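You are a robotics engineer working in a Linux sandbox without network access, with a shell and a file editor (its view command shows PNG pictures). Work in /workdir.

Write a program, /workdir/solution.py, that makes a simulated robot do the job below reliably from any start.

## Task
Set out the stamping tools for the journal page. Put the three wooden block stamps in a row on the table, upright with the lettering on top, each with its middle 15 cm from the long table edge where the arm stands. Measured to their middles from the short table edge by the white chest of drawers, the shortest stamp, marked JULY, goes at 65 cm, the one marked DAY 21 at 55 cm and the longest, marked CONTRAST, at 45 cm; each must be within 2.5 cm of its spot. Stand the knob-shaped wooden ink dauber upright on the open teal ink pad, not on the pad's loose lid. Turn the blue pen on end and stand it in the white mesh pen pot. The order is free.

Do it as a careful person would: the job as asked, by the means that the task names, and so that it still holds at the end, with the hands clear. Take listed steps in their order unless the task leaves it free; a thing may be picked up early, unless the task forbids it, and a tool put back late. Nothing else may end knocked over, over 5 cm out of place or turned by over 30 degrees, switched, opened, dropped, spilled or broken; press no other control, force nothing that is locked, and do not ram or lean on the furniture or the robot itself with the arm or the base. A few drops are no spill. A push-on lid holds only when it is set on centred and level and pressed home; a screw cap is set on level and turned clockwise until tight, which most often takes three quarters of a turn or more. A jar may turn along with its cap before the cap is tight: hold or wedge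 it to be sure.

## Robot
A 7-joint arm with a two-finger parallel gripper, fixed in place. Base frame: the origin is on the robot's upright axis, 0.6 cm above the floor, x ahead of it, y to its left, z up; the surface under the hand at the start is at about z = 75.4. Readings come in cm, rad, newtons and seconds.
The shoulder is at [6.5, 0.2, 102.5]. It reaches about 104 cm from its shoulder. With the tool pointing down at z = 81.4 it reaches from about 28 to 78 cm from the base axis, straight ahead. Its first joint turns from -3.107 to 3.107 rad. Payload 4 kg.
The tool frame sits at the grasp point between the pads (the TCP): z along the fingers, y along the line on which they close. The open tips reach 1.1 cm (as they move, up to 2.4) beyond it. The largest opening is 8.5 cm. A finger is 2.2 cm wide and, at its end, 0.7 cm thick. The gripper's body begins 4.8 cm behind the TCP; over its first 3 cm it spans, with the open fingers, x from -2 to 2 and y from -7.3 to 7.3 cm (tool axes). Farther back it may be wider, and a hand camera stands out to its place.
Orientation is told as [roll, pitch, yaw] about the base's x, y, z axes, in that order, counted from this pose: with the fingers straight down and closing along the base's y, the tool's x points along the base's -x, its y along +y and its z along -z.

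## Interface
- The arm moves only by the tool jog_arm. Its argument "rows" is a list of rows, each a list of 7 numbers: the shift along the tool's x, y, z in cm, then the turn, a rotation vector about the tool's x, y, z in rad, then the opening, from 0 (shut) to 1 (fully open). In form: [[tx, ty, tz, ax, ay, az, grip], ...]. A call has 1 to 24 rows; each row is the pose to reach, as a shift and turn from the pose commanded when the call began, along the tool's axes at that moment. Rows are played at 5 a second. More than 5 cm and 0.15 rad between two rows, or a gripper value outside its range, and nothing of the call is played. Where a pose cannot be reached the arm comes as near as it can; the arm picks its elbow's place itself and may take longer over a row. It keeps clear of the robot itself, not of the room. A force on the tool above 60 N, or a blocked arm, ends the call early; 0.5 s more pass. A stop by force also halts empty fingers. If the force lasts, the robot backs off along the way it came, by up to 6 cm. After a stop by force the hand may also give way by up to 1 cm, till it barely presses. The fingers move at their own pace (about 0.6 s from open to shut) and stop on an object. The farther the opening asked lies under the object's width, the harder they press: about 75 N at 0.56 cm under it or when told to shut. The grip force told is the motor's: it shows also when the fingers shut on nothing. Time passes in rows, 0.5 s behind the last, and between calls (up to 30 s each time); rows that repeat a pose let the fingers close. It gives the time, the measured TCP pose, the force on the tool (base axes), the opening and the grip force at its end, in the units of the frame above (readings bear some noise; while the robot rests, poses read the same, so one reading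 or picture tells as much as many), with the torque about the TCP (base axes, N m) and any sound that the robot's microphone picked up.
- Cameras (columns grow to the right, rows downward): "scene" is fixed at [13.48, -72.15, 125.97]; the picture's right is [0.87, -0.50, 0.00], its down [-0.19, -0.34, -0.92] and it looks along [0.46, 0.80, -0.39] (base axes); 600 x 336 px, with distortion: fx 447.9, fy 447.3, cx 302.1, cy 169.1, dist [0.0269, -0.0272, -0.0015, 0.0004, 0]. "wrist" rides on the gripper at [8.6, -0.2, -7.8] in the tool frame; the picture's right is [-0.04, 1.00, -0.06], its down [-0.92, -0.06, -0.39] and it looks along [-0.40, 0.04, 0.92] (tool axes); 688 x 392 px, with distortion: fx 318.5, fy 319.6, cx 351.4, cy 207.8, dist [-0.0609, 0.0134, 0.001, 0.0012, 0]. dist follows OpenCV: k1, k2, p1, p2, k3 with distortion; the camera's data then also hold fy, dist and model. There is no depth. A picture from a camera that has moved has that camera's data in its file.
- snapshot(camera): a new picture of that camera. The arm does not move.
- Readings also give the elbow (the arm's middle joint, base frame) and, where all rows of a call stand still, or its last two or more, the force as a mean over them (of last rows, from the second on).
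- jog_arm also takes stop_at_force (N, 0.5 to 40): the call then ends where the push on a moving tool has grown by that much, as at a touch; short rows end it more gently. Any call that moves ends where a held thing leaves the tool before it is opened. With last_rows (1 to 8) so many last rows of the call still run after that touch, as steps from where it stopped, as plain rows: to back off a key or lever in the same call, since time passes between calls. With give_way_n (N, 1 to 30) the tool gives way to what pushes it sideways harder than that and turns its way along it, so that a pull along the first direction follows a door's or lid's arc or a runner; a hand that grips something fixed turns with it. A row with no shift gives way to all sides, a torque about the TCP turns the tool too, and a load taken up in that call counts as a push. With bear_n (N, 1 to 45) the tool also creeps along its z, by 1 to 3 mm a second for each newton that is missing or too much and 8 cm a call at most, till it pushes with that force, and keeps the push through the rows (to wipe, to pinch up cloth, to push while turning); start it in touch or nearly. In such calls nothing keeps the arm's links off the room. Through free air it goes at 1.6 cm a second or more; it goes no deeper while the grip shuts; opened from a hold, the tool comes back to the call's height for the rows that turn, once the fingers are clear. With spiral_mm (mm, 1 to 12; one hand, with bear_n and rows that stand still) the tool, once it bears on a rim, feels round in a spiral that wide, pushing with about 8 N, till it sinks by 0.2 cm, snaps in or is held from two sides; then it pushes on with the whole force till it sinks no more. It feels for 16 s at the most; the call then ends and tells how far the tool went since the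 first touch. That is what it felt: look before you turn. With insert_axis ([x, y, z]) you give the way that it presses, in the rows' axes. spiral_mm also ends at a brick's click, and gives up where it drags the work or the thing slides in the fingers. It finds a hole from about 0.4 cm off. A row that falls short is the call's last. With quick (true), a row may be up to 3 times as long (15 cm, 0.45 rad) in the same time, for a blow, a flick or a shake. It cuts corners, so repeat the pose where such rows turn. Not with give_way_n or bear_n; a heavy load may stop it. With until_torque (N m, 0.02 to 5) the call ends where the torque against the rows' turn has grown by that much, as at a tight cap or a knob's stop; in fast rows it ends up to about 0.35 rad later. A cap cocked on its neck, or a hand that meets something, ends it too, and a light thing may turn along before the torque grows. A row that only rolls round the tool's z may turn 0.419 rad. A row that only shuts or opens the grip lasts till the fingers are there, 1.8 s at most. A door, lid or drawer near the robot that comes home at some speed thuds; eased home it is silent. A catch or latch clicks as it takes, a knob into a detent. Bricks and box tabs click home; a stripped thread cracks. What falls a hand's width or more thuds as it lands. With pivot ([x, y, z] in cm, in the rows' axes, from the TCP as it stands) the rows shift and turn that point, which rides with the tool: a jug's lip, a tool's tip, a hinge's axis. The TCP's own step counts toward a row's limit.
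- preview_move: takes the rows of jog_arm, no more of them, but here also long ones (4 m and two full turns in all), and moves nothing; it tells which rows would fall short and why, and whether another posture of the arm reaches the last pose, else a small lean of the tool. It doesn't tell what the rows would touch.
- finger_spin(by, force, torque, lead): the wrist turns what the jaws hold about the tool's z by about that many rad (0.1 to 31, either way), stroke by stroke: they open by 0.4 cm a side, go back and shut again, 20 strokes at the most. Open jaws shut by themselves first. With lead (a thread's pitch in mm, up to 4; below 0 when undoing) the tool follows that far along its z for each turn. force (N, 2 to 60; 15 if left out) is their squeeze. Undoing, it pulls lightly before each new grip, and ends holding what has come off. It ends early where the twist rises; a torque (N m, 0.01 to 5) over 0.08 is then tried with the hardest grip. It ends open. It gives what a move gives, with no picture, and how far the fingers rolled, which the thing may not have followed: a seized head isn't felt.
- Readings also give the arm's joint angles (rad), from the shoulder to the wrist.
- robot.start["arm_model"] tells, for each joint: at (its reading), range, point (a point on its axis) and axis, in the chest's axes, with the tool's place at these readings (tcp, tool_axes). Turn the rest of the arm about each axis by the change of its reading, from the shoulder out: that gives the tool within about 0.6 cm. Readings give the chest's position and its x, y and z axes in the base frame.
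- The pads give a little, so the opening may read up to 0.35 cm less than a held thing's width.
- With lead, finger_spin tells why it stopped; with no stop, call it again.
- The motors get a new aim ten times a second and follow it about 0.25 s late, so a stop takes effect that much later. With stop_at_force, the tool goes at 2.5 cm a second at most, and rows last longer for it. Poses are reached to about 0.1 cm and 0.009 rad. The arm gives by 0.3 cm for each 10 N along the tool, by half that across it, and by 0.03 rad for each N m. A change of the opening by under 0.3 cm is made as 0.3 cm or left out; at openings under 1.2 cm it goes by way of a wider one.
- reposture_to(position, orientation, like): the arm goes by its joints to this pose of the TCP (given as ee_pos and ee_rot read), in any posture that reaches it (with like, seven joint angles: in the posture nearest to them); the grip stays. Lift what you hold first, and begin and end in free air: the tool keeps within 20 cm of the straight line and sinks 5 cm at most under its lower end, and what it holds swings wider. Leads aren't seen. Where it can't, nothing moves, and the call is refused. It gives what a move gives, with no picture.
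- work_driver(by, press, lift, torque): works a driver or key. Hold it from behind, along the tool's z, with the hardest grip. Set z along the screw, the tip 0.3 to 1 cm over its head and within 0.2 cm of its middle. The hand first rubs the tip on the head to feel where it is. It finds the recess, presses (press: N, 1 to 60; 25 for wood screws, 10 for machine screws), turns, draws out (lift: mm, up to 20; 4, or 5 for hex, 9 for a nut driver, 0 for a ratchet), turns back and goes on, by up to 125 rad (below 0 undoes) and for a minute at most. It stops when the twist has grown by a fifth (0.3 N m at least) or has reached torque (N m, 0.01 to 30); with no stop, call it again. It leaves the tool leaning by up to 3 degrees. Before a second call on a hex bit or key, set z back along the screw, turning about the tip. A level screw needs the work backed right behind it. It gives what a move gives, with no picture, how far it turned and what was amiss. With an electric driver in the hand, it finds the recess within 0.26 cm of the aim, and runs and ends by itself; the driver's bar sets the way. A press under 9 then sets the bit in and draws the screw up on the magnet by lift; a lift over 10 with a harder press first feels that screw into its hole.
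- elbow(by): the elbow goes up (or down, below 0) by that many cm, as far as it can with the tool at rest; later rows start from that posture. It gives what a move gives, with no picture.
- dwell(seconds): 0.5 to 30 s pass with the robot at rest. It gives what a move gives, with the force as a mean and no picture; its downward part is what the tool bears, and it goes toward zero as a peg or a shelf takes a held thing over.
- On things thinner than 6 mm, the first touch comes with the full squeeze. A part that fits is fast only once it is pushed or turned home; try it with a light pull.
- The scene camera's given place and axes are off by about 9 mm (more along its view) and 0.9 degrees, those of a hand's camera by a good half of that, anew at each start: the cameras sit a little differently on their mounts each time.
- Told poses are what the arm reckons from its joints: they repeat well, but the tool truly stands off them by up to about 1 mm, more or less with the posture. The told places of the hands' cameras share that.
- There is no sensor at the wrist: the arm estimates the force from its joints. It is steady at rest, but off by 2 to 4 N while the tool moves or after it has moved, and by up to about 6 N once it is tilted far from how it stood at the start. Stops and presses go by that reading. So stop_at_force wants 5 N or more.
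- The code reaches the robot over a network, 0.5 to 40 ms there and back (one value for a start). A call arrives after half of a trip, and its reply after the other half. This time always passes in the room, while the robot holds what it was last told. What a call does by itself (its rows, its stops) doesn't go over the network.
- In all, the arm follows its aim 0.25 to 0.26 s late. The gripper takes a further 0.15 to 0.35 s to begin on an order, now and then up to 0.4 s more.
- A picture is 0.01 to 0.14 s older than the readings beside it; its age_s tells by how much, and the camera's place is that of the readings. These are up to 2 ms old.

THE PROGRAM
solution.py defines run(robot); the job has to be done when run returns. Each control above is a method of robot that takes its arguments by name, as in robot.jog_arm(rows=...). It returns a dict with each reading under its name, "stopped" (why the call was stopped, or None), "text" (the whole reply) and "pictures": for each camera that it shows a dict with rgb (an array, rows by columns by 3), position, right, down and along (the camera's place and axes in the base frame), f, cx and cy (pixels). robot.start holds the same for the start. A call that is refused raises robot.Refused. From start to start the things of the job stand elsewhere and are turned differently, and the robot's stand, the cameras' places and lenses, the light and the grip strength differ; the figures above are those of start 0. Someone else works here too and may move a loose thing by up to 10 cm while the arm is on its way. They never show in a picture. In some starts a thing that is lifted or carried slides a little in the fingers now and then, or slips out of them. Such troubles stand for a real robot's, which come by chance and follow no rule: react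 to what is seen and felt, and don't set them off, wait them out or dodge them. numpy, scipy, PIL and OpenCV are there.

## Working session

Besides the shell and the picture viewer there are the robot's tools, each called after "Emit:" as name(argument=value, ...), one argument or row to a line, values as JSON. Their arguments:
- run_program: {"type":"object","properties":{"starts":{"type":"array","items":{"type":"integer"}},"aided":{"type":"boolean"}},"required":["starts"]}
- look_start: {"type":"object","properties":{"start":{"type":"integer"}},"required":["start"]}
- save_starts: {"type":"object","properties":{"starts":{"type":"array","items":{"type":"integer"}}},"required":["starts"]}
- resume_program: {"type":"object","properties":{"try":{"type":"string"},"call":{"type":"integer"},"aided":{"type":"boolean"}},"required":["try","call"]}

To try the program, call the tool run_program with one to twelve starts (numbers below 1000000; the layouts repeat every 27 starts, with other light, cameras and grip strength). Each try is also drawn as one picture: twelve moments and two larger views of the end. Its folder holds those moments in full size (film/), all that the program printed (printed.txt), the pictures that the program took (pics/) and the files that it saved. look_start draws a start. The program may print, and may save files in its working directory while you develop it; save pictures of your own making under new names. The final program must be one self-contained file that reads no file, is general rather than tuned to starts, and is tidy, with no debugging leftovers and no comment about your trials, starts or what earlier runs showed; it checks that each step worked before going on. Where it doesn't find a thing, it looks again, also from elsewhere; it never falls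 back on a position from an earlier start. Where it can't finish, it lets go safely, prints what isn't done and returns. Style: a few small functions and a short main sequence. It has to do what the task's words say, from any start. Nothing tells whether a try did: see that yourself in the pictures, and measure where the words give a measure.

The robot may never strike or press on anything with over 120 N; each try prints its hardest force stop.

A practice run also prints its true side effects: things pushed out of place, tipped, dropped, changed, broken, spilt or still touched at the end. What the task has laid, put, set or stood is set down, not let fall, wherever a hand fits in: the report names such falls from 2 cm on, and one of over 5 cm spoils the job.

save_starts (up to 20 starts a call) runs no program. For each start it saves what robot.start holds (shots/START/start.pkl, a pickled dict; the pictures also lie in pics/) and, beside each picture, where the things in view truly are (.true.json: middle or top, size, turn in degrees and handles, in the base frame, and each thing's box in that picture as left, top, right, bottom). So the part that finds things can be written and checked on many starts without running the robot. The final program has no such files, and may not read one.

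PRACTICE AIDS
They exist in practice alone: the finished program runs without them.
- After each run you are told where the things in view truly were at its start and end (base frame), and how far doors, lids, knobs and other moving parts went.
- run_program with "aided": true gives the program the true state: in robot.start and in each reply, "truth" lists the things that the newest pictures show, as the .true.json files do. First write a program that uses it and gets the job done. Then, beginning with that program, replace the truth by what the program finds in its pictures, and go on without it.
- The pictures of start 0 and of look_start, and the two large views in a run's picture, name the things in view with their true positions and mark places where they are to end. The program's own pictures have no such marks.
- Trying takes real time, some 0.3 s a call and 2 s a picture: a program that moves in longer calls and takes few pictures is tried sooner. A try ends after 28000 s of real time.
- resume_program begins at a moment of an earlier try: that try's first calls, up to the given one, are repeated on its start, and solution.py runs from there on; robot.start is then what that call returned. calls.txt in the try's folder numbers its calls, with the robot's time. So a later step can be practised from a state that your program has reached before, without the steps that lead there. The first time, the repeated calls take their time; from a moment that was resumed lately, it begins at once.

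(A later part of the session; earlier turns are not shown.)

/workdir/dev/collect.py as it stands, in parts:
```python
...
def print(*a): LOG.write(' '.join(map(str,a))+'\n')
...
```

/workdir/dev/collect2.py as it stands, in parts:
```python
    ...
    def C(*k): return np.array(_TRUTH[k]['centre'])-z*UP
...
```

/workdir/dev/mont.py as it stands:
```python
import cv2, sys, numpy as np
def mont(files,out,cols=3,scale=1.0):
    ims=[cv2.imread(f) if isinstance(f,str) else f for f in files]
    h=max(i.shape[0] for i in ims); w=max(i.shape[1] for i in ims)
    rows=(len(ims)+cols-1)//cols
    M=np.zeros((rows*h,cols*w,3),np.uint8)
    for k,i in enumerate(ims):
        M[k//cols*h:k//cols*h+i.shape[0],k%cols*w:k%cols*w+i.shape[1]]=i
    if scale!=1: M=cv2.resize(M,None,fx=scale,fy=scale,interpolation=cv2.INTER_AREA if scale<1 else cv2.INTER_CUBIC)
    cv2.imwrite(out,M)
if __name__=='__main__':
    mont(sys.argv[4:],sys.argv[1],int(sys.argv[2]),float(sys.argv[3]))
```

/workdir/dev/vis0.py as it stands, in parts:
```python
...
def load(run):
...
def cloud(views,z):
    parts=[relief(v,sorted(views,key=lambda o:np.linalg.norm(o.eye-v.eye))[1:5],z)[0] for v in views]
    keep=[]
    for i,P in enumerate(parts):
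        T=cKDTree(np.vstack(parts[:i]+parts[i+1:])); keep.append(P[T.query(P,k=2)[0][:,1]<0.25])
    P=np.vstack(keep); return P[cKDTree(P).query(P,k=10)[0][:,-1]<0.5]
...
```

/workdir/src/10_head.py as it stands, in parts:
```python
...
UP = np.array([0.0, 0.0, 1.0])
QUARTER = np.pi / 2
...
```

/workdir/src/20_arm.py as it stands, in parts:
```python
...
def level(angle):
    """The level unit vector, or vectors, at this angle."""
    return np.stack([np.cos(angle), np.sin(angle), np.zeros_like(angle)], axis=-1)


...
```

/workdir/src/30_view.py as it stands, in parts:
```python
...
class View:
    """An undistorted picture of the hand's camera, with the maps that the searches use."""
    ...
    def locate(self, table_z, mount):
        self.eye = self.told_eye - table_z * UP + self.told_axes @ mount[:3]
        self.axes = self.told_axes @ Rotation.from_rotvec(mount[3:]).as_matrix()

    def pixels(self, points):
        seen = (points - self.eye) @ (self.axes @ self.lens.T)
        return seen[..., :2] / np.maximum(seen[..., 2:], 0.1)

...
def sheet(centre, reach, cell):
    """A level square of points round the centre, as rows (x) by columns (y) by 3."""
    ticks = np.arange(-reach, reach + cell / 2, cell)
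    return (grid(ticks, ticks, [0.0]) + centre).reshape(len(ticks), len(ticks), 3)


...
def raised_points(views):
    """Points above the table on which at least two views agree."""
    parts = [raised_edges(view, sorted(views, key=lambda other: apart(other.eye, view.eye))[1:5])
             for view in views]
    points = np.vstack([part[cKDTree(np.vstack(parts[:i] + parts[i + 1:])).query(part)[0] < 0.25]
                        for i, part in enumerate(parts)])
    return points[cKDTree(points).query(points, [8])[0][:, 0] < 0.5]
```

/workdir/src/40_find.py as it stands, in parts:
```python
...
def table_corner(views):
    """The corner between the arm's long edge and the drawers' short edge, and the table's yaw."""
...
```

View /workdir/start0/pics/000_scene.png

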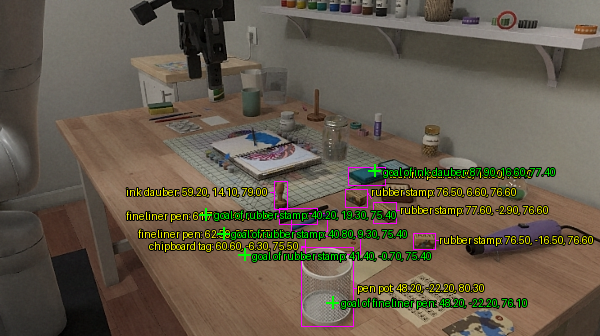

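Emit:
run_program(
  starts=[13,14,16,17,19,21,22,23],
  aided=true,
)

```text
start 13: the program ran to its end; ended at 298 s after 245 calls; force stops 0; side effects: stamp contrast tipped; stamp july tipped; dauber tipped; picture: runs/009_start13/film.png
truly, at the start (base frame, cm): rubber stamp middle [70.9, -20.6, 78.0], turned -36.0 degrees; craft table front strip top [30.6, 34.9, 76.8], turned -86.0 degrees; rubber stamp middle [70.8, 2.4, 78.0], turned -81.0 degrees; rubber stamp middle [72.0, -7.0, 78.0], turned -93.0 degrees; ink dauber middle [51.6, 13.2, 80.4], turned -72.0 degrees; teal ink pad middle [82.2, 12.5, 77.8], turned 179.0 degrees; fineliner pen middle [56.8, -0.4, 77.2], turned 97.0 degrees; pen pot middle [37.3, -22.8, 81.7], turned 37.0 degrees; chipboard tag middle [51.6, -11.8, 76.9], turned -86.0 degrees; fineliner pen middle [56.0, 3.2, 77.2], turned 92.0 degrees
truly, at the end (base frame, cm): rubber stamp middle [40.2, -0.8, 78.8], turned -69.0 degrees; craft table front strip top [30.6, 34.9, 76.8], turned -86.0 degrees; rubber stamp middle [70.8, 2.4, 78.0], turned -81.0 degrees; rubber stamp middle [39.4, 12.4, 77.9], turned -136.0 degrees; ink dauber middle [37.0, 26.5, 78.2], turned -124.0 degrees; teal ink pad middle [82.2, 12.5, 77.8], turned 179.0 degrees; fineliner pen middle [37.2, -22.7, 83.5], turned -19.0 degrees; pen pot middle [37.3, -22.8, 81.7], turned 37.0 degrees; pen cap middle [37.3, -22.8, 88.8], turned -19.0 degrees; chipboard tag middle [51.6, -11.8, 76.9], turned -86.0 degrees; chipboard tag middle [57.2, -21.1, 76.9], turned -66.0 degrees; fineliner pen middle [56.0, 3.2, 77.2], turned 92.0 degrees; pen cap middle [61.4, 3.5, 77.2], turned 92.0 degrees; sheet music scrap middle [58.6, -32.4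, 76.8], its own corners [[52.3, -28.1, 76.8], [52.8, -37.6, 76.8], [64.9, -36.7, 76.8], [64.3, -27.3, 76.8]], 100% lying open; blotted tag middle [58.8, -42.8, 76.9], turned -97.0 degrees
truly, parts that move: white paint lid turns from 0 (shut) to 150 (open) degrees: -0 at the start, -0 to -0 on the way, -0 at the end; orange paint lid turns from 0 (shut) to 150 (open) degrees: -0 at the start, -0 to -0 on the way, -0 at the end; journal cover turns from 180 (shut) to 0 (open) degrees: 0.1 at the start, 0.1 to 0.1 on the way, 0.1 at the end; blue paint lid turns from 0 (shut) to 150 (open) degrees: 125 at the start, 125 to 125 on the way, 125 at the end; mint paint lid turns from 0 (shut) to 150 (open) degrees: -0 at the start, -0 to -0 on the way, -0 at the end; teal paint lid turns from 0 (shut) to 150 (open) degrees: -0 at the start, -0 to -0 on the way, -0 at the end; yellow paint lid turns from 0 (shut) to 150 (open) degrees: -0 at the start, -0 to -0 on the way, -0 at the end; heat tool switch turns from -12 (shut) to 12 (open) degrees: -12 at the start, -12 to -12 on the way, -12 at the end

start 14: the program ran to its end; ended at 265 s after 220 calls; force stops 0; side effects: stamp contrast tipped; dauber tipped; picture: runs/009_start14/film.png
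truly, at the start (base frame, cm): rubber stamp middle [67.4, -28.6, 77.2], turned -39.0 degrees; craft table front strip top [30.2, 29.0, 76.0], turned -89.0 degrees; rubber stamp middle [68.6, -5.6, 77.2], turned -84.0 degrees; rubber stamp middle [69.3, -15.1, 77.2], turned -96.0 degrees; ink dauber middle [50.5, 16.4, 79.6], turned -86.0 degrees; teal ink pad middle [80.5, 3.9, 77.0], turned 176.0 degrees; fineliner pen middle [54.4, -7.6, 76.5], turned 94.0 degrees; pen pot middle [32.2, -26.0, 80.9], turned -27.0 degrees
truly, at the end (base frame, cm): rubber stamp middle [74.6, -27.5, 77.2], turned -36.0 degrees; craft table front strip top [30.2, 29.0, 76.0], turned -89.0 degrees; rubber stamp middle [68.6, -5.6, 77.2], turned -84.0 degrees; rubber stamp middle [37.3, 6.6, 77.1], turned -137.0 degrees; ink dauber middle [58.0, 7.1, 77.7], turned -129.0 degrees; teal ink pad middle [80.5, 3.9, 77.0], turned 176.0 degrees; fineliner pen middle [32.1, -26.0, 82.7], turned -30.0 degrees; pen pot middle [32.2, -26.0, 80.9], turned -27.0 degrees; pen cap middle [32.1, -26.0, 88.0], turned -30.0 degrees; chipboard tag middle [50.3, -18.1, 76.1], turned -98.0 degrees; chipboard tag middle [51.6, -28.8, 76.1], turned -94.0 degrees; fineliner pen middle [53.9, -4.0, 76.5], turned 89.0 degrees; pen cap middle [59.2, -4.0, 76.5], turned 89.0 degrees; sheet music scrap middle [54.5, -39.7, 76.0], its own corners [[48.5, -35.1, 76.0], [48.5, -44.6, 76.0], [60.6, -44.3, 76.0], [60.5, -34.9, 76.0]], 100% lying open; blotted tag middle [55.8, -49.0, 76.1], turned -83.0 degrees
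truly, parts that move: white paint lid turns from 0 (shut) to 150 (open) degrees: -0 at the start, -0 to -0 on the way, -0 at the end; orange paint lid turns from 0 (shut) to 150 (open) degrees: -0 at the start, -0 to -0 on the way, -0 at the end; blue paint lid turns from 0 (shut) to 150 (open) degrees: 125 at the start, 125 to 125 on the way, 125 at the end; mint paint lid turns from 0 (shut) to 150 (open) degrees: -0 at the start, -0 to -0 on the way, -0 at the end; teal paint lid turns from 0 (shut) to 150 (open) degrees: -0 at the start, -0 to -0 on the way, -0 at the end; yellow paint lid turns from 0 (shut) to 150 (open) degrees: -0 at the start, -0 to -0 on the way, -0 at the end; journal cover turns from 180 (shut) to 0 (open) degrees: 0.1 at the start, 0.1 to 0.1 on the way, 0.1 at the end; grey paint lid turns from 0 (shut) to 150 (open) degrees: -0 at the start, -0 to -0 on the way, -0 at the end

start 16: the program ran to its end; ended at 263 s after 218 calls; force stops 0; side effects: stamp day tipped; stamp july tipped; dauber tipped; picture: runs/009_start16/film.png
truly, at the start (base frame, cm): rubber stamp middle [67.5, -17.3, 77.0], turned -47.0 degrees; craft table front strip top [38.1, 44.6, 75.8], turned -97.0 degrees; rubber stamp middle [71.7, 5.4, 77.0], turned -92.0 degrees; rubber stamp middle [71.1, -4.1, 77.0], turned -104.0 degrees; ink dauber middle [74.3, 22.6, 79.4], turned -173.0 degrees; teal ink pad middle [84.7, 13.2, 76.8], turned 169.0 degrees; fineliner pen middle [57.4, 5.2, 76.2], turned 86.0 degrees; pen pot middle [24.3, -26.4, 80.7], turned -123.0 degrees; white paint lid middle [58.5, 41.3, 77.8], turned to -0.0 degrees (shut 0.0, open 150.0)
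truly, at the end (base frame, cm): rubber stamp middle [40.5, 7.6, 77.8], turned -69.0 degrees; craft table front strip top [38.1, 44.6, 75.8], turned -97.0 degrees; rubber stamp middle [42.1, 21.1, 77.0], turned -138.0 degrees; rubber stamp middle [71.1, -4.1, 77.0], turned -104.0 degrees; ink dauber middle [80.8, 6.3, 77.2], turned -73.0 degrees; teal ink pad middle [84.7, 13.2, 76.8], turned 169.0 degrees; fineliner pen middle [24.2, -26.2, 82.4], turned -40.0 degrees; pen pot middle [24.3, -26.4, 80.7], turned -123.0 degrees; pen cap middle [24.2, -26.2, 87.8], turned -40.0 degrees; chipboard tag middle [52.2, -12.3, 75.8], turned -36.0 degrees; sheet music scrap middle [53.3, -26.7, 75.8], its own corners [[47.9, -21.2, 75.8], [46.6, -30.7, 75.8], [58.7, -32.0, 75.8], [59.8, -22.7, 75.8]], 100% lying open; chipboard tag middle [50.2, -2.0, 75.8], turned -64.0 degrees; blotted tag middle [55.6, -36.7, 75.8], turned -90.0 degrees; fineliner pen middle [57.3, 8.9, 76.2], turned 81.0 degrees
truly, parts that move: white paint lid turns from 0 (shut) to 150 (open) degrees: -0 at the start, -0 to -0 on the way, -0 at the end; orange paint lid turns from 0 (shut) to 150 (open) degrees: -0 at the start, -0 to -0 on the way, -0 at the end; blue paint lid turns from 0 (shut) to 150 (open) degrees: 125 at the start, 125 to 125 on the way, 125 at the end; mint paint lid turns from 0 (shut) to 150 (open) degrees: -0 at the start, -0 to -0 on the way, -0 at the end; heat tool switch turns from -12 (shut) to 12 (open) degrees: -12 at the start, -12 to -12 on the way, -12 at the end; teal paint lid turns from 0 (shut) to 150 (open) degrees: -0 at the start, -0 to -0 on the way, -0 at the end; pale blue paint lid turns from 0 (shut) to 150 (open) degrees: -0 at the start, -0 to -0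 on the way, -0 at the end; coral paint lid turns from 0 (shut) to 150 (open) degrees: -0 at the start, -0 to -0 on the way, -0 at the end

start 17: the program ran to its end; ended at 296 s after 243 calls; force stops 0; side effects: stamp day tipped; stamp july tipped; dauber tipped; picture: runs/009_start17/film.png
truly, at the start (base frame, cm): rubber stamp middle [68.7, -36.6, 78.1], turned -46.0 degrees; rubber stamp middle [72.4, -13.9, 78.1], turned -91.0 degrees; rubber stamp middle [72.0, -23.4, 78.1], turned -103.0 degrees; ink dauber middle [58.8, 6.2, 80.5], turned 79.0 degrees; teal ink pad middle [85.2, -5.8, 77.9], turned 170.0 degrees; fineliner pen middle [58.1, -14.4, 77.3], turned 87.0 degrees; pen pot middle [30.4, -26.8, 81.8], turned -8.0 degrees; chipboard tag middle [53.9, -34.4, 77.0], turned -108.0 degrees; chipboard tag middle [51.1, -23.8, 77.0], turned -92.0 degrees; sheet music scrap middle [54.7, -46.3, 76.9], its own corners [[49.2, -41.0, 76.9], [48.1, -50.5, 76.9], [60.2, -51.5, 76.9], [61.1, -42.2, 76.9]], 100% lying open; fineliner pen middle [57.9, -10.7, 77.3], turned 82.0 degrees; blotted tag middle [58.7, -56.2, 77.0], turned -99.0 degrees; pen cap middle [63.4, -14.5, 77.3], turned 87.0 degrees; pen cap middle [63.2, -11.3, 77.3], turned 82.0 degrees
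truly, at the end (base frame, cm): rubber stamp middle [41.1, -12.1, 78.9], turned -64.0 degrees; rubber stamp middle [42.4, 1.8, 78.1], turned -156.0 degrees; rubber stamp middle [72.0, -23.4, 78.1], turned -103.0 degrees; ink dauber middle [43.6, 15.7, 78.3], turned 51.0 degrees; teal ink pad middle [85.2, -5.8, 77.9], turned 170.0 degrees; fineliner pen middle [30.3, -26.6, 83.6], turned -32.0 degrees; pen pot middle [30.4, -26.8, 81.8], turned -8.0 degrees; pen cap middle [30.4, -26.7, 88.9], turned -32.0 degrees; chipboard tag middle [51.1, -23.8, 77.0], turned -92.0 degrees; chipboard tag middle [53.9, -34.4, 77.0], turned -108.0 degrees; fineliner pen middle [57.9, -10.7, 77.3], turned 82.0 degrees; pen cap middle [63.2, -11.3, 77.3], turned 82.0 degrees; sheet music scrap middle [54.7, -46.3, 76.9], its own corners [[49.2, -41.0, 76.9], [48.1, -50.5, 76.9], [60.2, -51.5, 76.9], [61.1, -42.2, 76.9]], 100% lying open
truly, parts that move: white paint lid turns from 0 (shut) to 150 (open) degrees: -0 at the start, -0 to -0 on the way, -0 at the end; orange paint lid turns from 0 (shut) to 150 (open) degrees: -0 at the start, -0 to -0 on the way, -0 at the end; mint paint lid turns from 0 (shut) to 150 (open) degrees: -0 at the start, -0 to -0 on the way, -0 at the end; teal paint lid turns from 0 (shut) to 150 (open) degrees: -0 at the start, -0 to -0 on the way, -0 at the end; blue paint lid turns from 0 (shut) to 150 (open) degrees: 125 at the start, 125 to 125 on the way, 125 at the end; yellow paint lid turns from 0 (shut) to 150 (open) degrees: -0 at the start, -0 to -0 on the way, -0 at the end; heat tool switch turns from -12 (shut) to 12 (open) degrees: -12 at the start, -12 to -12 on the way, -12 at the end; pale blue paint lid turns from 0 (shut) to 150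 (open) degrees: -0 at the start, -0 to -0 on the way, -0 at the end

start 19: the program ran to its end; ended at 284 s after 244 calls; force stops 0; side effects: stamp day tipped; stamp july tipped; dauber tipped; picture: runs/009_start19/film.png
truly, at the start (base frame, cm): rubber stamp middle [77.6, -15.5, 76.7], turned -38.0 degrees; craft table front strip top [39.2, 41.3, 75.5], turned -88.0 degrees; rubber stamp middle [78.3, 7.5, 76.7], turned -83.0 degrees; rubber stamp middle [79.2, -2.0, 76.7], turned -95.0 degrees; ink dauber middle [61.3, 25.9, 79.1], turned 127.0 degrees; teal ink pad middle [90.0, 17.2, 76.5], turned 177.0 degrees; fineliner pen middle [64.2, 5.2, 75.9], turned 95.0 degrees; pen pot middle [39.6, -13.1, 80.4], turned -40.0 degrees
truly, at the end (base frame, cm): rubber stamp middle [47.3, 5.6, 77.5], turned -69.0 degrees; craft table front strip top [39.2, 41.3, 75.5], turned -88.0 degrees; rubber stamp middle [46.8, 19.5, 76.7], turned -154.0 degrees; rubber stamp middle [79.2, -2.0, 76.7], turned -95.0 degrees; ink dauber middle [46.3, 33.6, 76.9], turned 51.0 degrees; teal ink pad middle [90.0, 17.2, 76.5], turned 177.0 degrees; fineliner pen middle [39.5, -13.1, 82.1], turned -6.0 degrees; pen pot middle [39.6, -13.1, 80.4], turned -40.0 degrees; pen cap middle [39.6, -13.1, 87.5], turned -6.0 degrees; chipboard tag middle [59.5, -3.0, 75.5], turned -79.0 degrees; fineliner pen middle [63.6, 8.8, 75.9], turned 90.0 degrees; chipboard tag middle [67.2, -14.1, 75.5], turned -29.0 degrees; sheet music scrap middle [65.0, -26.9, 75.5], its own corners [[58.8, -22.4, 75.5], [59.0, -31.9, 75.5], [71.1, -31.4, 75.5], [70.8, -22.0, 75.5]], 100% lying open; pen cap middle [68.9, 8.9, 75.9], turned 90.0 degrees
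truly, parts that move: white paint lid turns from 0 (shut) to 150 (open) degrees: -0 at the start, -0 to -0 on the way, -0 at the end; orange paint lid turns from 0 (shut) to 150 (open) degrees: -0 at the start, -0 to -0 on the way, -0 at the end; blue paint lid turns from 0 (shut) to 150 (open) degrees: 125 at the start, 125 to 125 on the way, 125 at the end; mint paint lid turns from 0 (shut) to 150 (open) degrees: -0 at the start, -0 to -0 on the way, -0 at the end; teal paint lid turns from 0 (shut) to 150 (open) degrees: -0 at the start, -0 to -0 on the way, -0 at the end; yellow paint lid turns from 0 (shut) to 150 (open) degrees: -0 at the start, -0 to -0 on the way, -0 at the end; pale blue paint lid turns from 0 (shut) to 150 (open) degrees: -0 at the start, -0 to -0 on the way, -0 at the end; heat tool switch turns from -12 (shut) to 12 (open) degrees: -12 at the start, -12 to -12 on the way, -12 at the end

start 21: the program ran to its end; ended at 301 s after 242 calls; force stops 0; side effects: stamp day tipped; dauber tipped; picture: runs/009_start21/film.png
truly, at the start (base frame, cm): rubber stamp middle [70.2, -14.2, 78.1], turned -38.0 degrees; craft table front strip top [32.0, 42.7, 76.8], turned -88.0 degrees; rubber stamp middle [71.0, 8.9, 78.1], turned -83.0 degrees; rubber stamp middle [71.8, -0.6, 78.1], turned -95.0 degrees; ink dauber middle [70.9, 28.1, 80.4], turned 13.0 degrees; teal ink pad middle [82.7, 18.5, 77.8], turned 177.0 degrees; fineliner pen middle [56.8, 6.6, 77.3], turned 95.0 degrees; pen pot middle [28.8, -37.5, 81.7], turned 109.0 degrees; fineliner pen middle [56.2, 10.2, 77.3], turned 90.0 degrees; chipboard tag middle [55.8, -1.0, 76.9], turned -77.0 degrees; pen cap middle [61.6, 10.3, 77.3], turned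 90.0 degrees; pen cap middle [62.2, 7.1, 77.3], turned 95.0 degrees
truly, at the end (base frame, cm): rubber stamp middle [76.9, -18.2, 78.1], turned -38.0 degrees; craft table front strip top [32.0, 42.7, 76.8], turned -88.0 degrees; rubber stamp middle [39.5, 20.5, 78.0], turned -141.0 degrees; rubber stamp middle [71.8, -0.6, 78.1], turned -95.0 degrees; ink dauber middle [38.4, 34.3, 78.2], turned -131.0 degrees; teal ink pad middle [82.7, 18.5, 77.8], turned 177.0 degrees; fineliner pen middle [28.7, -37.4, 83.5], turned -44.0 degrees; pen pot middle [28.8, -37.5, 81.7], turned 109.0 degrees; pen cap middle [28.8, -37.5, 88.8], turned -44.0 degrees; blotted tag middle [53.3, -35.9, 76.9], turned -87.0 degrees; sheet music scrap middle [57.6, -25.6, 76.8], its own corners [[51.4, -21.0, 76.8], [51.6, -30.5, 76.8], [63.7, -30.0, 76.8], [63.4, -20.6, 76.8]], 100% lying open; chipboard tag middle [59.5, -13.0, 76.9], turned -30.0 degrees; chipboard tag middle [55.8, -1.0, 76.9], turned -77.0 degrees
truly, parts that move: white paint lid turns from 0 (shut) to 150 (open) degrees: -0 at the start, -0 to -0 on the way, -0 at the end; heat tool switch turns from -12 (shut) to 12 (open) degrees: -12 at the start, -12 to -12 on the way, -12 at the end; orange paint lid turns from 0 (shut) to 150 (open) degrees: -0 at the start, -0 to -0 on the way, -0 at the end; blue paint lid turns from 0 (shut) to 150 (open) degrees: 125 at the start, 125 to 125 on the way, 125 at the end; mint paint lid turns from 0 (shut) to 150 (open) degrees: -0 at the start, -0 to -0 on the way, -0 at the end; teal paint lid turns from 0 (shut) to 150 (open) degrees: -0 at the start, -0 to -0 on the way, -0 at the end; pale blue paint lid turns from 0 (shut) to 150 (open) degrees: -0 at the start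, -0 to -0 on the way, -0 at the end; coral paint lid turns from 0 (shut) to 150 (open) degrees: -0 at the start, -0 to -0 on the way, -0 at the end

start 22: the program ran to its end; ended at 334 s after 250 calls; force stops 0; side effects: stamp contrast tipped; stamp july tipped; dauber tipped; picture: runs/009_start22/film.png
truly, at the start (base frame, cm): rubber stamp middle [70.6, -28.3, 76.3], turned -36.0 degrees; rubber stamp middle [70.6, -5.2, 76.3], turned -81.0 degrees; rubber stamp middle [71.7, -14.7, 76.3], turned -93.0 degrees; ink dauber middle [68.4, 9.1, 78.7], turned 105.0 degrees; teal ink pad middle [82.0, 4.8, 76.1], turned 179.0 degrees; fineliner pen middle [56.5, -8.0, 75.5], turned 97.0 degrees; pen pot middle [27.4, -49.3, 80.0], turned -37.0 degrees; fineliner pen middle [55.8, -4.4, 75.5], turned 92.0 degrees; chipboard tag middle [60.0, -20.6, 75.1], turned -108.0 degrees; pen cap middle [61.8, -7.3, 75.5], turned 97.0 degrees; pen cap middle [61.2, -4.2, 75.5], turned 92.0 degrees; chipboard tag middle [55.1, -30.1, 75.1], turned -92.0 degrees
truly, at the end (base frame, cm): rubber stamp middle [40.1, -8.3, 77.1], turned -68.0 degrees; rubber stamp middle [70.6, -5.2, 76.3], turned -81.0 degrees; rubber stamp middle [38.9, 5.5, 76.2], turned -149.0 degrees; ink dauber middle [59.1, 16.6, 77.9], turned 119.0 degrees; teal ink pad middle [82.0, 4.8, 76.1], turned 179.0 degrees; fineliner pen middle [27.4, -49.2, 81.7], turned -51.0 degrees; pen pot middle [27.4, -49.3, 80.0], turned -37.0 degrees; pen cap middle [27.4, -49.3, 87.1], turned -51.0 degrees; chipboard tag middle [55.1, -30.1, 75.1], turned -92.0 degrees; sheet music scrap middle [58.3, -40.1, 75.1], its own corners [[52.0, -35.7, 75.1], [52.5, -45.2, 75.1],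 [64.6, -44.3, 75.1], [64.0, -35.0, 75.1]], 100% lying open; chipboard tag middle [60.0, -20.6, 75.1], turned -108.0 degrees; blotted tag middle [63.1, -50.2, 75.1], turned -95.0 degrees; fineliner pen middle [55.8, -4.4, 75.5], turned 92.0 degrees
truly, parts that move: white paint lid turns from 0 (shut) to 150 (open) degrees: -0 at the start, -0 to -0 on the way, -0 at the end; orange paint lid turns from 0 (shut) to 150 (open) degrees: -0 at the start, -0 to -0 on the way, -0 at the end; blue paint lid turns from 0 (shut) to 150 (open) degrees: 125 at the start, 125 to 125 on the way, 125 at the end; mint paint lid turns from 0 (shut) to 150 (open) degrees: -0 at the start, -0 to -0 on the way, -0 at the end; teal paint lid turns from 0 (shut) to 150 (open) degrees: -0 at the start, -0 to -0 on the way, -0 at the end; yellow paint lid turns from 0 (shut) to 150 (open) degrees: -0 at the start, -0 to -0 on the way, -0 at the end; journal cover turns from 180 (shut) to 0 (open) degrees: 0.1 at the start, 0.1 to 0.1 on the way, 0.1 at the end; lilac paint lid turns from 0 (shut) to 150 (open) degrees: -0 at the start, -0 to -0 on the way, -0 at the end

start 23: the program ran to its end; ended at 267 s after 218 calls; force stops 0; side effects: stamp day tipped; stamp july tipped; picture: runs/009_start23/film.png
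truly, at the start (base frame, cm): rubber stamp middle [66.5, -34.4, 76.6], turned -46.0 degrees; craft table front strip top [36.0, 26.9, 75.4], turned -96.0 degrees; rubber stamp middle [70.3, -11.7, 76.6], turned -91.0 degrees; rubber stamp middle [69.8, -21.2, 76.6], turned -103.0 degrees; ink dauber middle [50.6, 1.6, 78.9], turned 130.0 degrees; teal ink pad middle [83.1, -3.6, 76.4], turned 170.0 degrees; fineliner pen middle [55.9, -12.1, 75.8], turned 87.0 degrees; pen pot middle [30.5, -53.3, 80.2], turned 105.0 degrees; white paint lid middle [56.4, 24.0, 77.3], turned to -0.0 degrees (shut 0.0, open 150.0); orange paint lid middle [56.6, 26.9, 77.3], turned to -0.0 degrees (shut 0.0, open 150.0); blue paint lid middle [59.0, 29.7, 78.2], turned to 125.0 degrees (shut 0.0, open 150.0); mint paint lid middle [57.1, 32.9, 77.3], turned to -0.0 degrees (shut 0.0, open 150.0); bright paint strip middle [57.1, 31.4, 76.4], turned -96.0 degrees; teal paint lid middle [57.4, 35.9, 77.3], turned to -0.0 degrees (shut 0.0, open 150.0); yellow paint lid middle [57.6, 38.8, 77.3], turned to -0.0 degrees (shut 0.0, open 150.0)
truly, at the end (base frame, cm): rubber stamp middle [39.0, -9.8, 77.3], turned -73.0 degrees; rubber stamp middle [40.5, 3.8, 76.5], turned -157.0 degrees; rubber stamp middle [69.8, -21.2, 76.6], turned -103.0 degrees; ink dauber middle [83.2, -3.1, 80.4], turned 127.0 degrees; teal ink pad middle [83.1, -3.6, 76.4], turned 170.0 degrees; fineliner pen middle [30.0, -53.4, 82.0], turned -38.0 degrees; pen pot middle [30.5, -53.3, 80.2], turned 105.0 degrees; pen cap middle [30.1, -53.4, 87.4], turned -38.0 degrees; sheet music scrap middle [52.5, -44.1, 75.4], its own corners [[47.0, -38.7, 75.4], [45.9, -48.2, 75.4], [58.0, -49.3, 75.4], [58.9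, -39.9, 75.4]], 100% lying open; blotted tag middle [51.5, -54.6, 75.4], turned -104.0 degrees; chipboard tag middle [56.8, -30.3, 75.4], turned -112.0 degrees; chipboard tag middle [53.0, -19.9, 75.4], turned -107.0 degrees
truly, parts that move: white paint lid turns from 0 (shut) to 150 (open) degrees: -0 at the start, -0 to -0 on the way, -0 at the end; orange paint lid turns from 0 (shut) to 150 (open) degrees: -0 at the start, -0 to -0 on the way, -0 at the end; blue paint lid turns from 0 (shut) to 150 (open) degrees: 125 at the start, 125 to 125 on the way, 125 at the end; mint paint lid turns from 0 (shut) to 150 (open) degrees: -0 at the start, -0 to -0 on the way, -0 at the end; teal paint lid turns from 0 (shut) to 150 (open) degrees: -0 at the start, -0 to -0 on the way, -0 at the end; yellow paint lid turns from 0 (shut) to 150 (open) degrees: -0 at the start, -0 to -0 on the way, -0 at the end; pale blue paint lid turns from 0 (shut) to 150 (open) degrees: -0 at the start, -0 to -0 on the way, -0 at the end; journal cover turns from 180 (shut) to 0 (open) degrees: 0.1 at the start, 0.1 to 0.1 on the way, 0.1 at the end
```

```bash
cd /workdir && cat > dev/off.py <<'EOF'
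import pickle, glob, time, os, sys
sys.path.insert(0,'/workdir/dev')
for _f in sorted(glob.glob('/workdir/src/*.py')): exec(compile(open(_f).read(),_f,'exec'))
from mont import mont
np.set_printoptions(precision=2, suppress=True, linewidth=200)
RUNS=['008_start18']+['009_start%d'%k for k in (13,14,16,17,19,21,22,23)]
class Log:
    def __init__(s,run):
        s.run=run; d=pickle.load(open(f'/workdir/runs/{run}/log.pkl','rb')); s.recs=d['views']; s.truth=d['truth']
        s.z=s.recs[-1]['args'][1]; s.mount=s.recs[-1]['args'][2]
        T=s.truth.get(('craft table front strip',120.0))
        if T:
            s.th=np.radians(T['yaw']+90); s.O=np.array(T['top'])-12.8*level(s.th)-85*level(s.th+QUARTER)-s.z*UP
    def idx(s,tag): return [i for i,r in enumerate(s.recs) if r['tag']==tag]
    def view(s,i,raw=False):
        pic,z,m,f=s.recs[i]['args']; pic=dict(pic); pic['rgb']=cv2.imdecode(pic['rgb'],1)
        v=View(pic,z,m,f)
        if not raw: v.locate(s.z,s.mount)
        v.bgr=cv2.undistort(pic['rgb'],v.lens,np.array(pic['dist'],float))[...,::-1].copy(); v.truth=s.recs[i]['truth']
        return v
    def views(s,tag): return [s.view(i) for i in s.idx(tag)]
    def true(s,views,name,size=None):
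        out={}
        for v in views:
            for t in v.truth:
                if t['name']==name and (size is None or t['size'][0]==size): out[tuple(t['centre'])]=dict(t,c=np.array(t['centre'])-s.z*UP)
        return list(out.values())
def cloud_img(P,lo,hi,k=8,zmax=8):
    lo=np.array(lo,float);hi=np.array(hi,float); im=np.zeros((int((hi-lo)[0]*k),int((hi-lo)[1]*k),3),np.uint8)
    P=P[np.argsort(P[:,2])]; ij=((hi-P[:,:2])*k).astype(int); ok=(ij>=0).all(1)&(ij<im.shape[:2]).all(1)
    if ok.any(): im[ij[ok,0],ij[ok,1]]=cv2.applyColorMap(np.uint8(np.clip(P[ok,2]/zmax,0,1)*225+20)[:,None],cv2.COLORMAP_TURBO)[:,0]
    return im
EOF
cat > dev/t1.py <<'EOF'
from off import *
ims=[]
for run in RUNS:
    L=Log(run); t=time.time(); V=L.views('survey'); t1=time.time(); P=raised_points(V); t2=time.time()
    O,yaw=table_corner(V); t3=time.time()
    print(run,len(V),L.mount,len(P),'t %.1f %.1f %.1f'%(t1-t,t2-t1,t3-t2),'dO',O-L.O,np.degrees(yaw-L.th).round(2),flush=True)
    np.save(f'runs/{run}/cloud.npy',P)
    ims.append(cloud_img(P,(10,-75),(115,70),6,12))
mont(ims[:4],'dev/m.png',2)
EOF
python dev/t1.py
```

```text
008_start18 28 [ 0.53 -0.04 -0.12 -0.01  0.    0.  ] 10315 t 2.5 42.3 2.0 dO [1.23 0.14 0.  ] 0.34
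009_start13 28 [ 0.26 -0.6  -0.62 -0.01  0.   -0.  ] 14359 t 2.9 44.8 2.0 dO [0.22 0.26 0.  ] -0.22
009_start14 28 [-0.04  0.34  0.02 -0.01  0.    0.01] 16994 t 2.1 38.7 2.0 dO [0.02 0.38 0.  ] -0.31
009_start16 28 [ 0.33 -0.29 -0.77 -0.01  0.    0.  ] 15750 t 2.2 42.3 1.9 dO [0.83 0.23 0.  ] 0.12
009_start17 28 [ 0.14  0.18  0.2  -0.   -0.    0.  ] 21713 t 2.2 45.7 2.0 dO [1.25 0.14 0.  ] 0.5
009_start19 28 [-0.04 -0.42  0.97 -0.    0.01  0.  ] 9968 t 2.1 37.5 1.7 dO [0.29 0.28 0.  ] -0.05
009_start21 28 [-0.11  0.14  0.22 -0.   -0.01  0.  ] 9368 t 2.0 45.3 1.8 dO [-0.08  0.3   0.  ] -0.4
009_start22 28 [-0.04  0.42  0.19  0.    0.   -0.  ] 11039 t 2.3 43.9 2.0 dO [-0.05  0.42  0.  ] -0.33
009_start23 28 [-0.34  0.08  0.08 -0.01  0.   -0.  ] 17763 t 2.3 34.2 1.8 dO [1.31 0.09 0.  ] 0.39
```

View /workdir/dev/m.png

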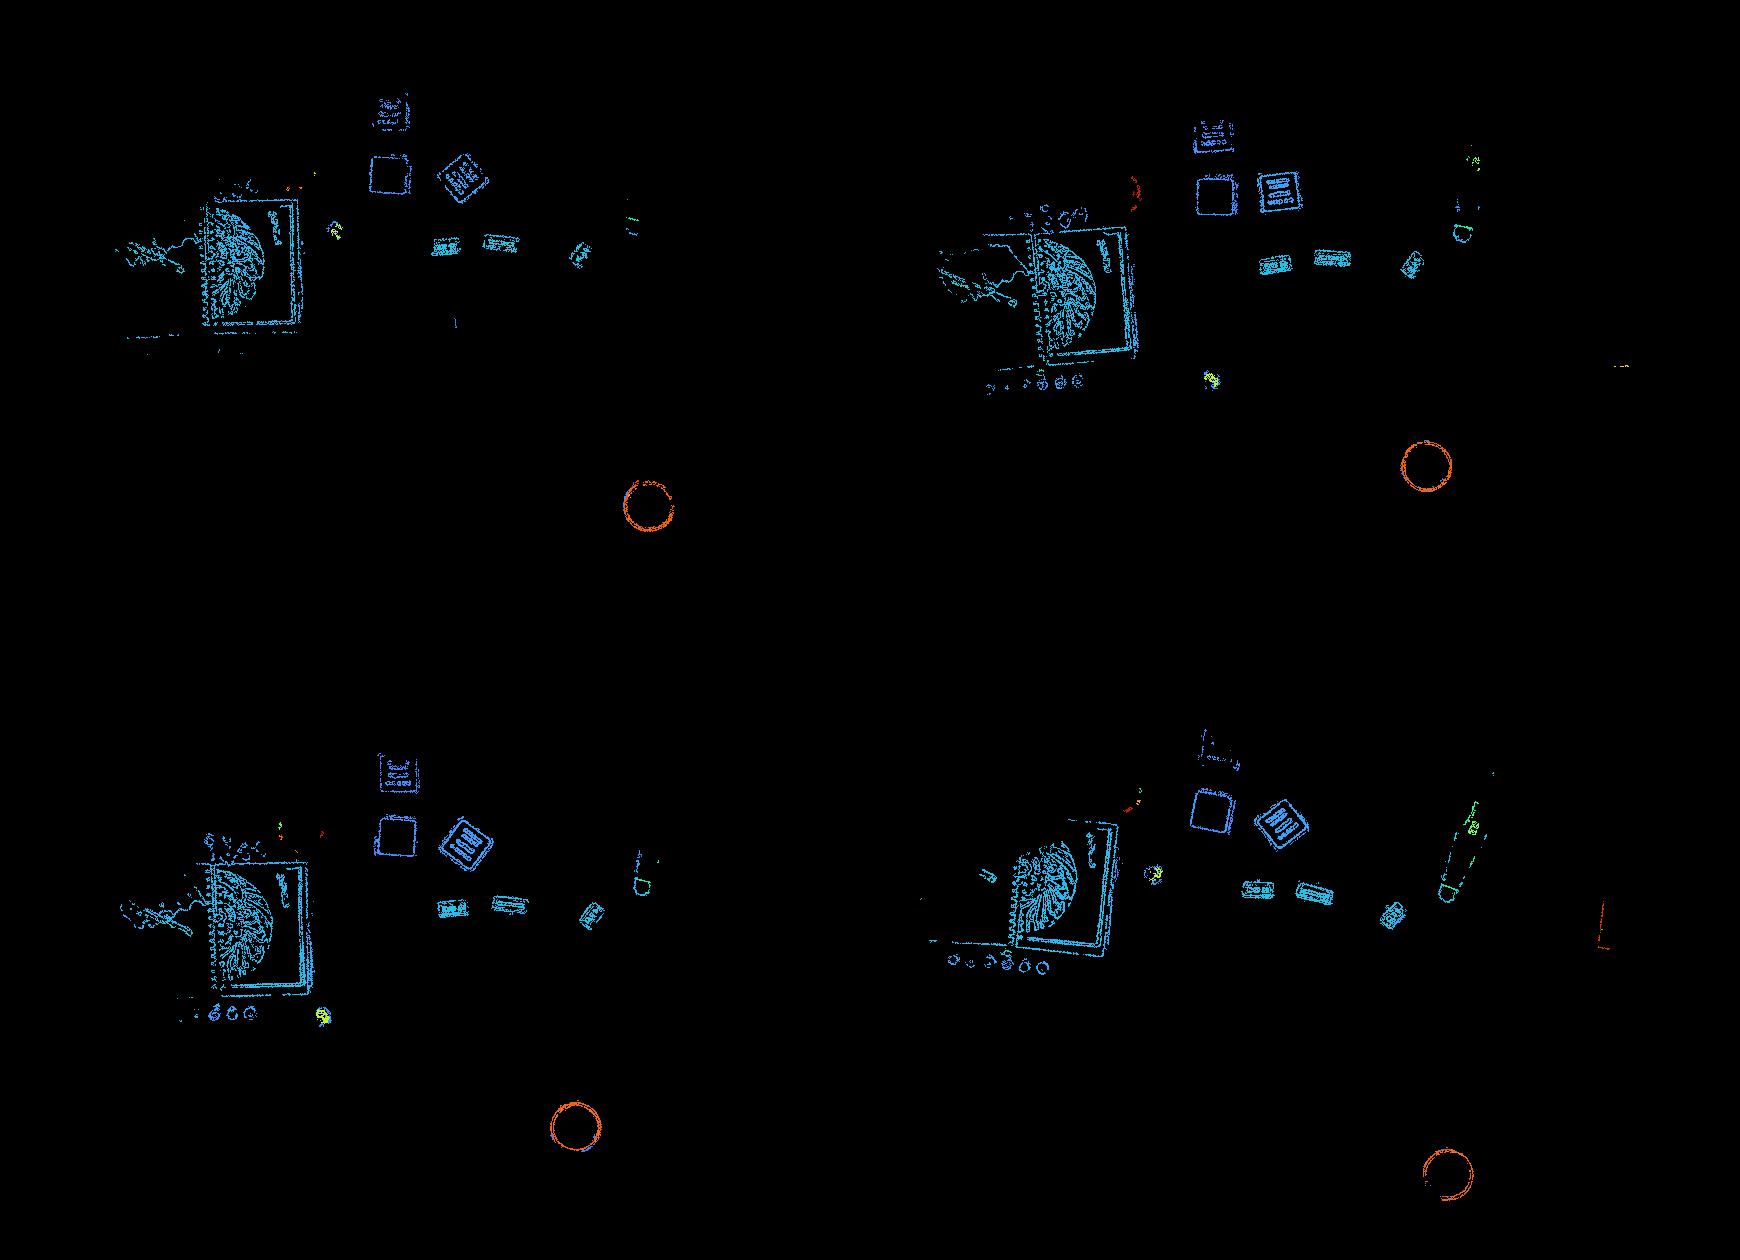

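```bash
cd /workdir && cat > dev/t2.py <<'EOF'
from off import *
for run in RUNS[int(sys.argv[1])::2]:
    L=Log(run); out={}
    for tag in ('stamps','dauber','pad','pen','pot','end','side','ontable','onpad','lying','inpot'):
        V=L.views(tag)[:5]
        if len(V)==5:
            t=time.time(); out[tag]=raised_points(V); print(tag,len(out[tag]),'%.1f'%(time.time()-t),end='; ')
    out['survey']=np.load(f'runs/{run}/cloud.npy')
    pickle.dump(out,open(f'runs/{run}/clouds.pkl','wb')); print(flush=True)
EOF
export OMP_NUM_THREADS=1 OPENCV_FOR_THREADS_NUM=1; (python dev/t2.py 0 > /tmp/a & python dev/t2.py 1 > /tmp/b; wait); head -2 /tmp/a /tmp/b
cat > dev/t3.py <<'EOF'
from off import *
ims=[]
for run in RUNS:
    L=Log(run); C=pickle.load(open(f'runs/{run}/clouds.pkl','rb'))
    for tag,name,pick in (('stamps','rubber stamp',lambda t:t['size'][0]==4.0),('end','rubber stamp',lambda t:t['size'][0]==4.0),('side','rubber stamp',lambda t:t['size'][0]>4 and t['tilt']>20),('dauber','ink dauber',lambda t:1),('lying' if 'lying' in C else 'onpad','ink dauber',lambda t:1)):
        v=L.view(L.idx(tag)[0]); T=[t for t in L.true([v],name) if pick(t)]
        if not T: ims+=[np.zeros((160,160,3),np.uint8)]*2; continue
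        c=T[0]['c']; S=sheet(c+UP,5,1/16)[::-1,::-1][:160,:160]
        ims.append(cv2.remap(v.bgr,np.float32(v.pixels(S)),None,cv2.INTER_CUBIC)); ims.append(cloud_img(C[tag],c[:2]-5,c[:2]+5.01,16))
mont(ims,'dev/m.png',10)
EOF
python dev/t3.py
```

```text
==> /tmp/a <==
stamps 917 9.9; dauber 5064 9.7; pad 3685 8.8; pen 9 9.7; pot 837 9.4; end 1017 8.5; side 808 8.2; onpad 3199 9.0; inpot 609 9.3; 
stamps 4342 9.7; dauber 2093 8.7; pad 4904 10.3; pen 190 8.4; pot 1226 7.8; end 2585 7.9; side 1252 6.6; lying 4921 8.2; inpot 1451 7.6; 

==> /tmp/b <==
stamps 2434 9.7; dauber 1300 9.7; pad 4077 8.6; pen 482 9.5; pot 907 8.8; end 2832 9.0; side 1250 8.9; ontable 1007 9.3; lying 1230 9.4; inpot 1094 8.0; 
stamps 3283 9.6; dauber 11112 9.5; pad 6454 8.6; pen 213 9.6; pot 1413 8.5; end 1320 7.8; side 1297 7.9; onpad 6669 9.3; inpot 1429 8.6; 
```

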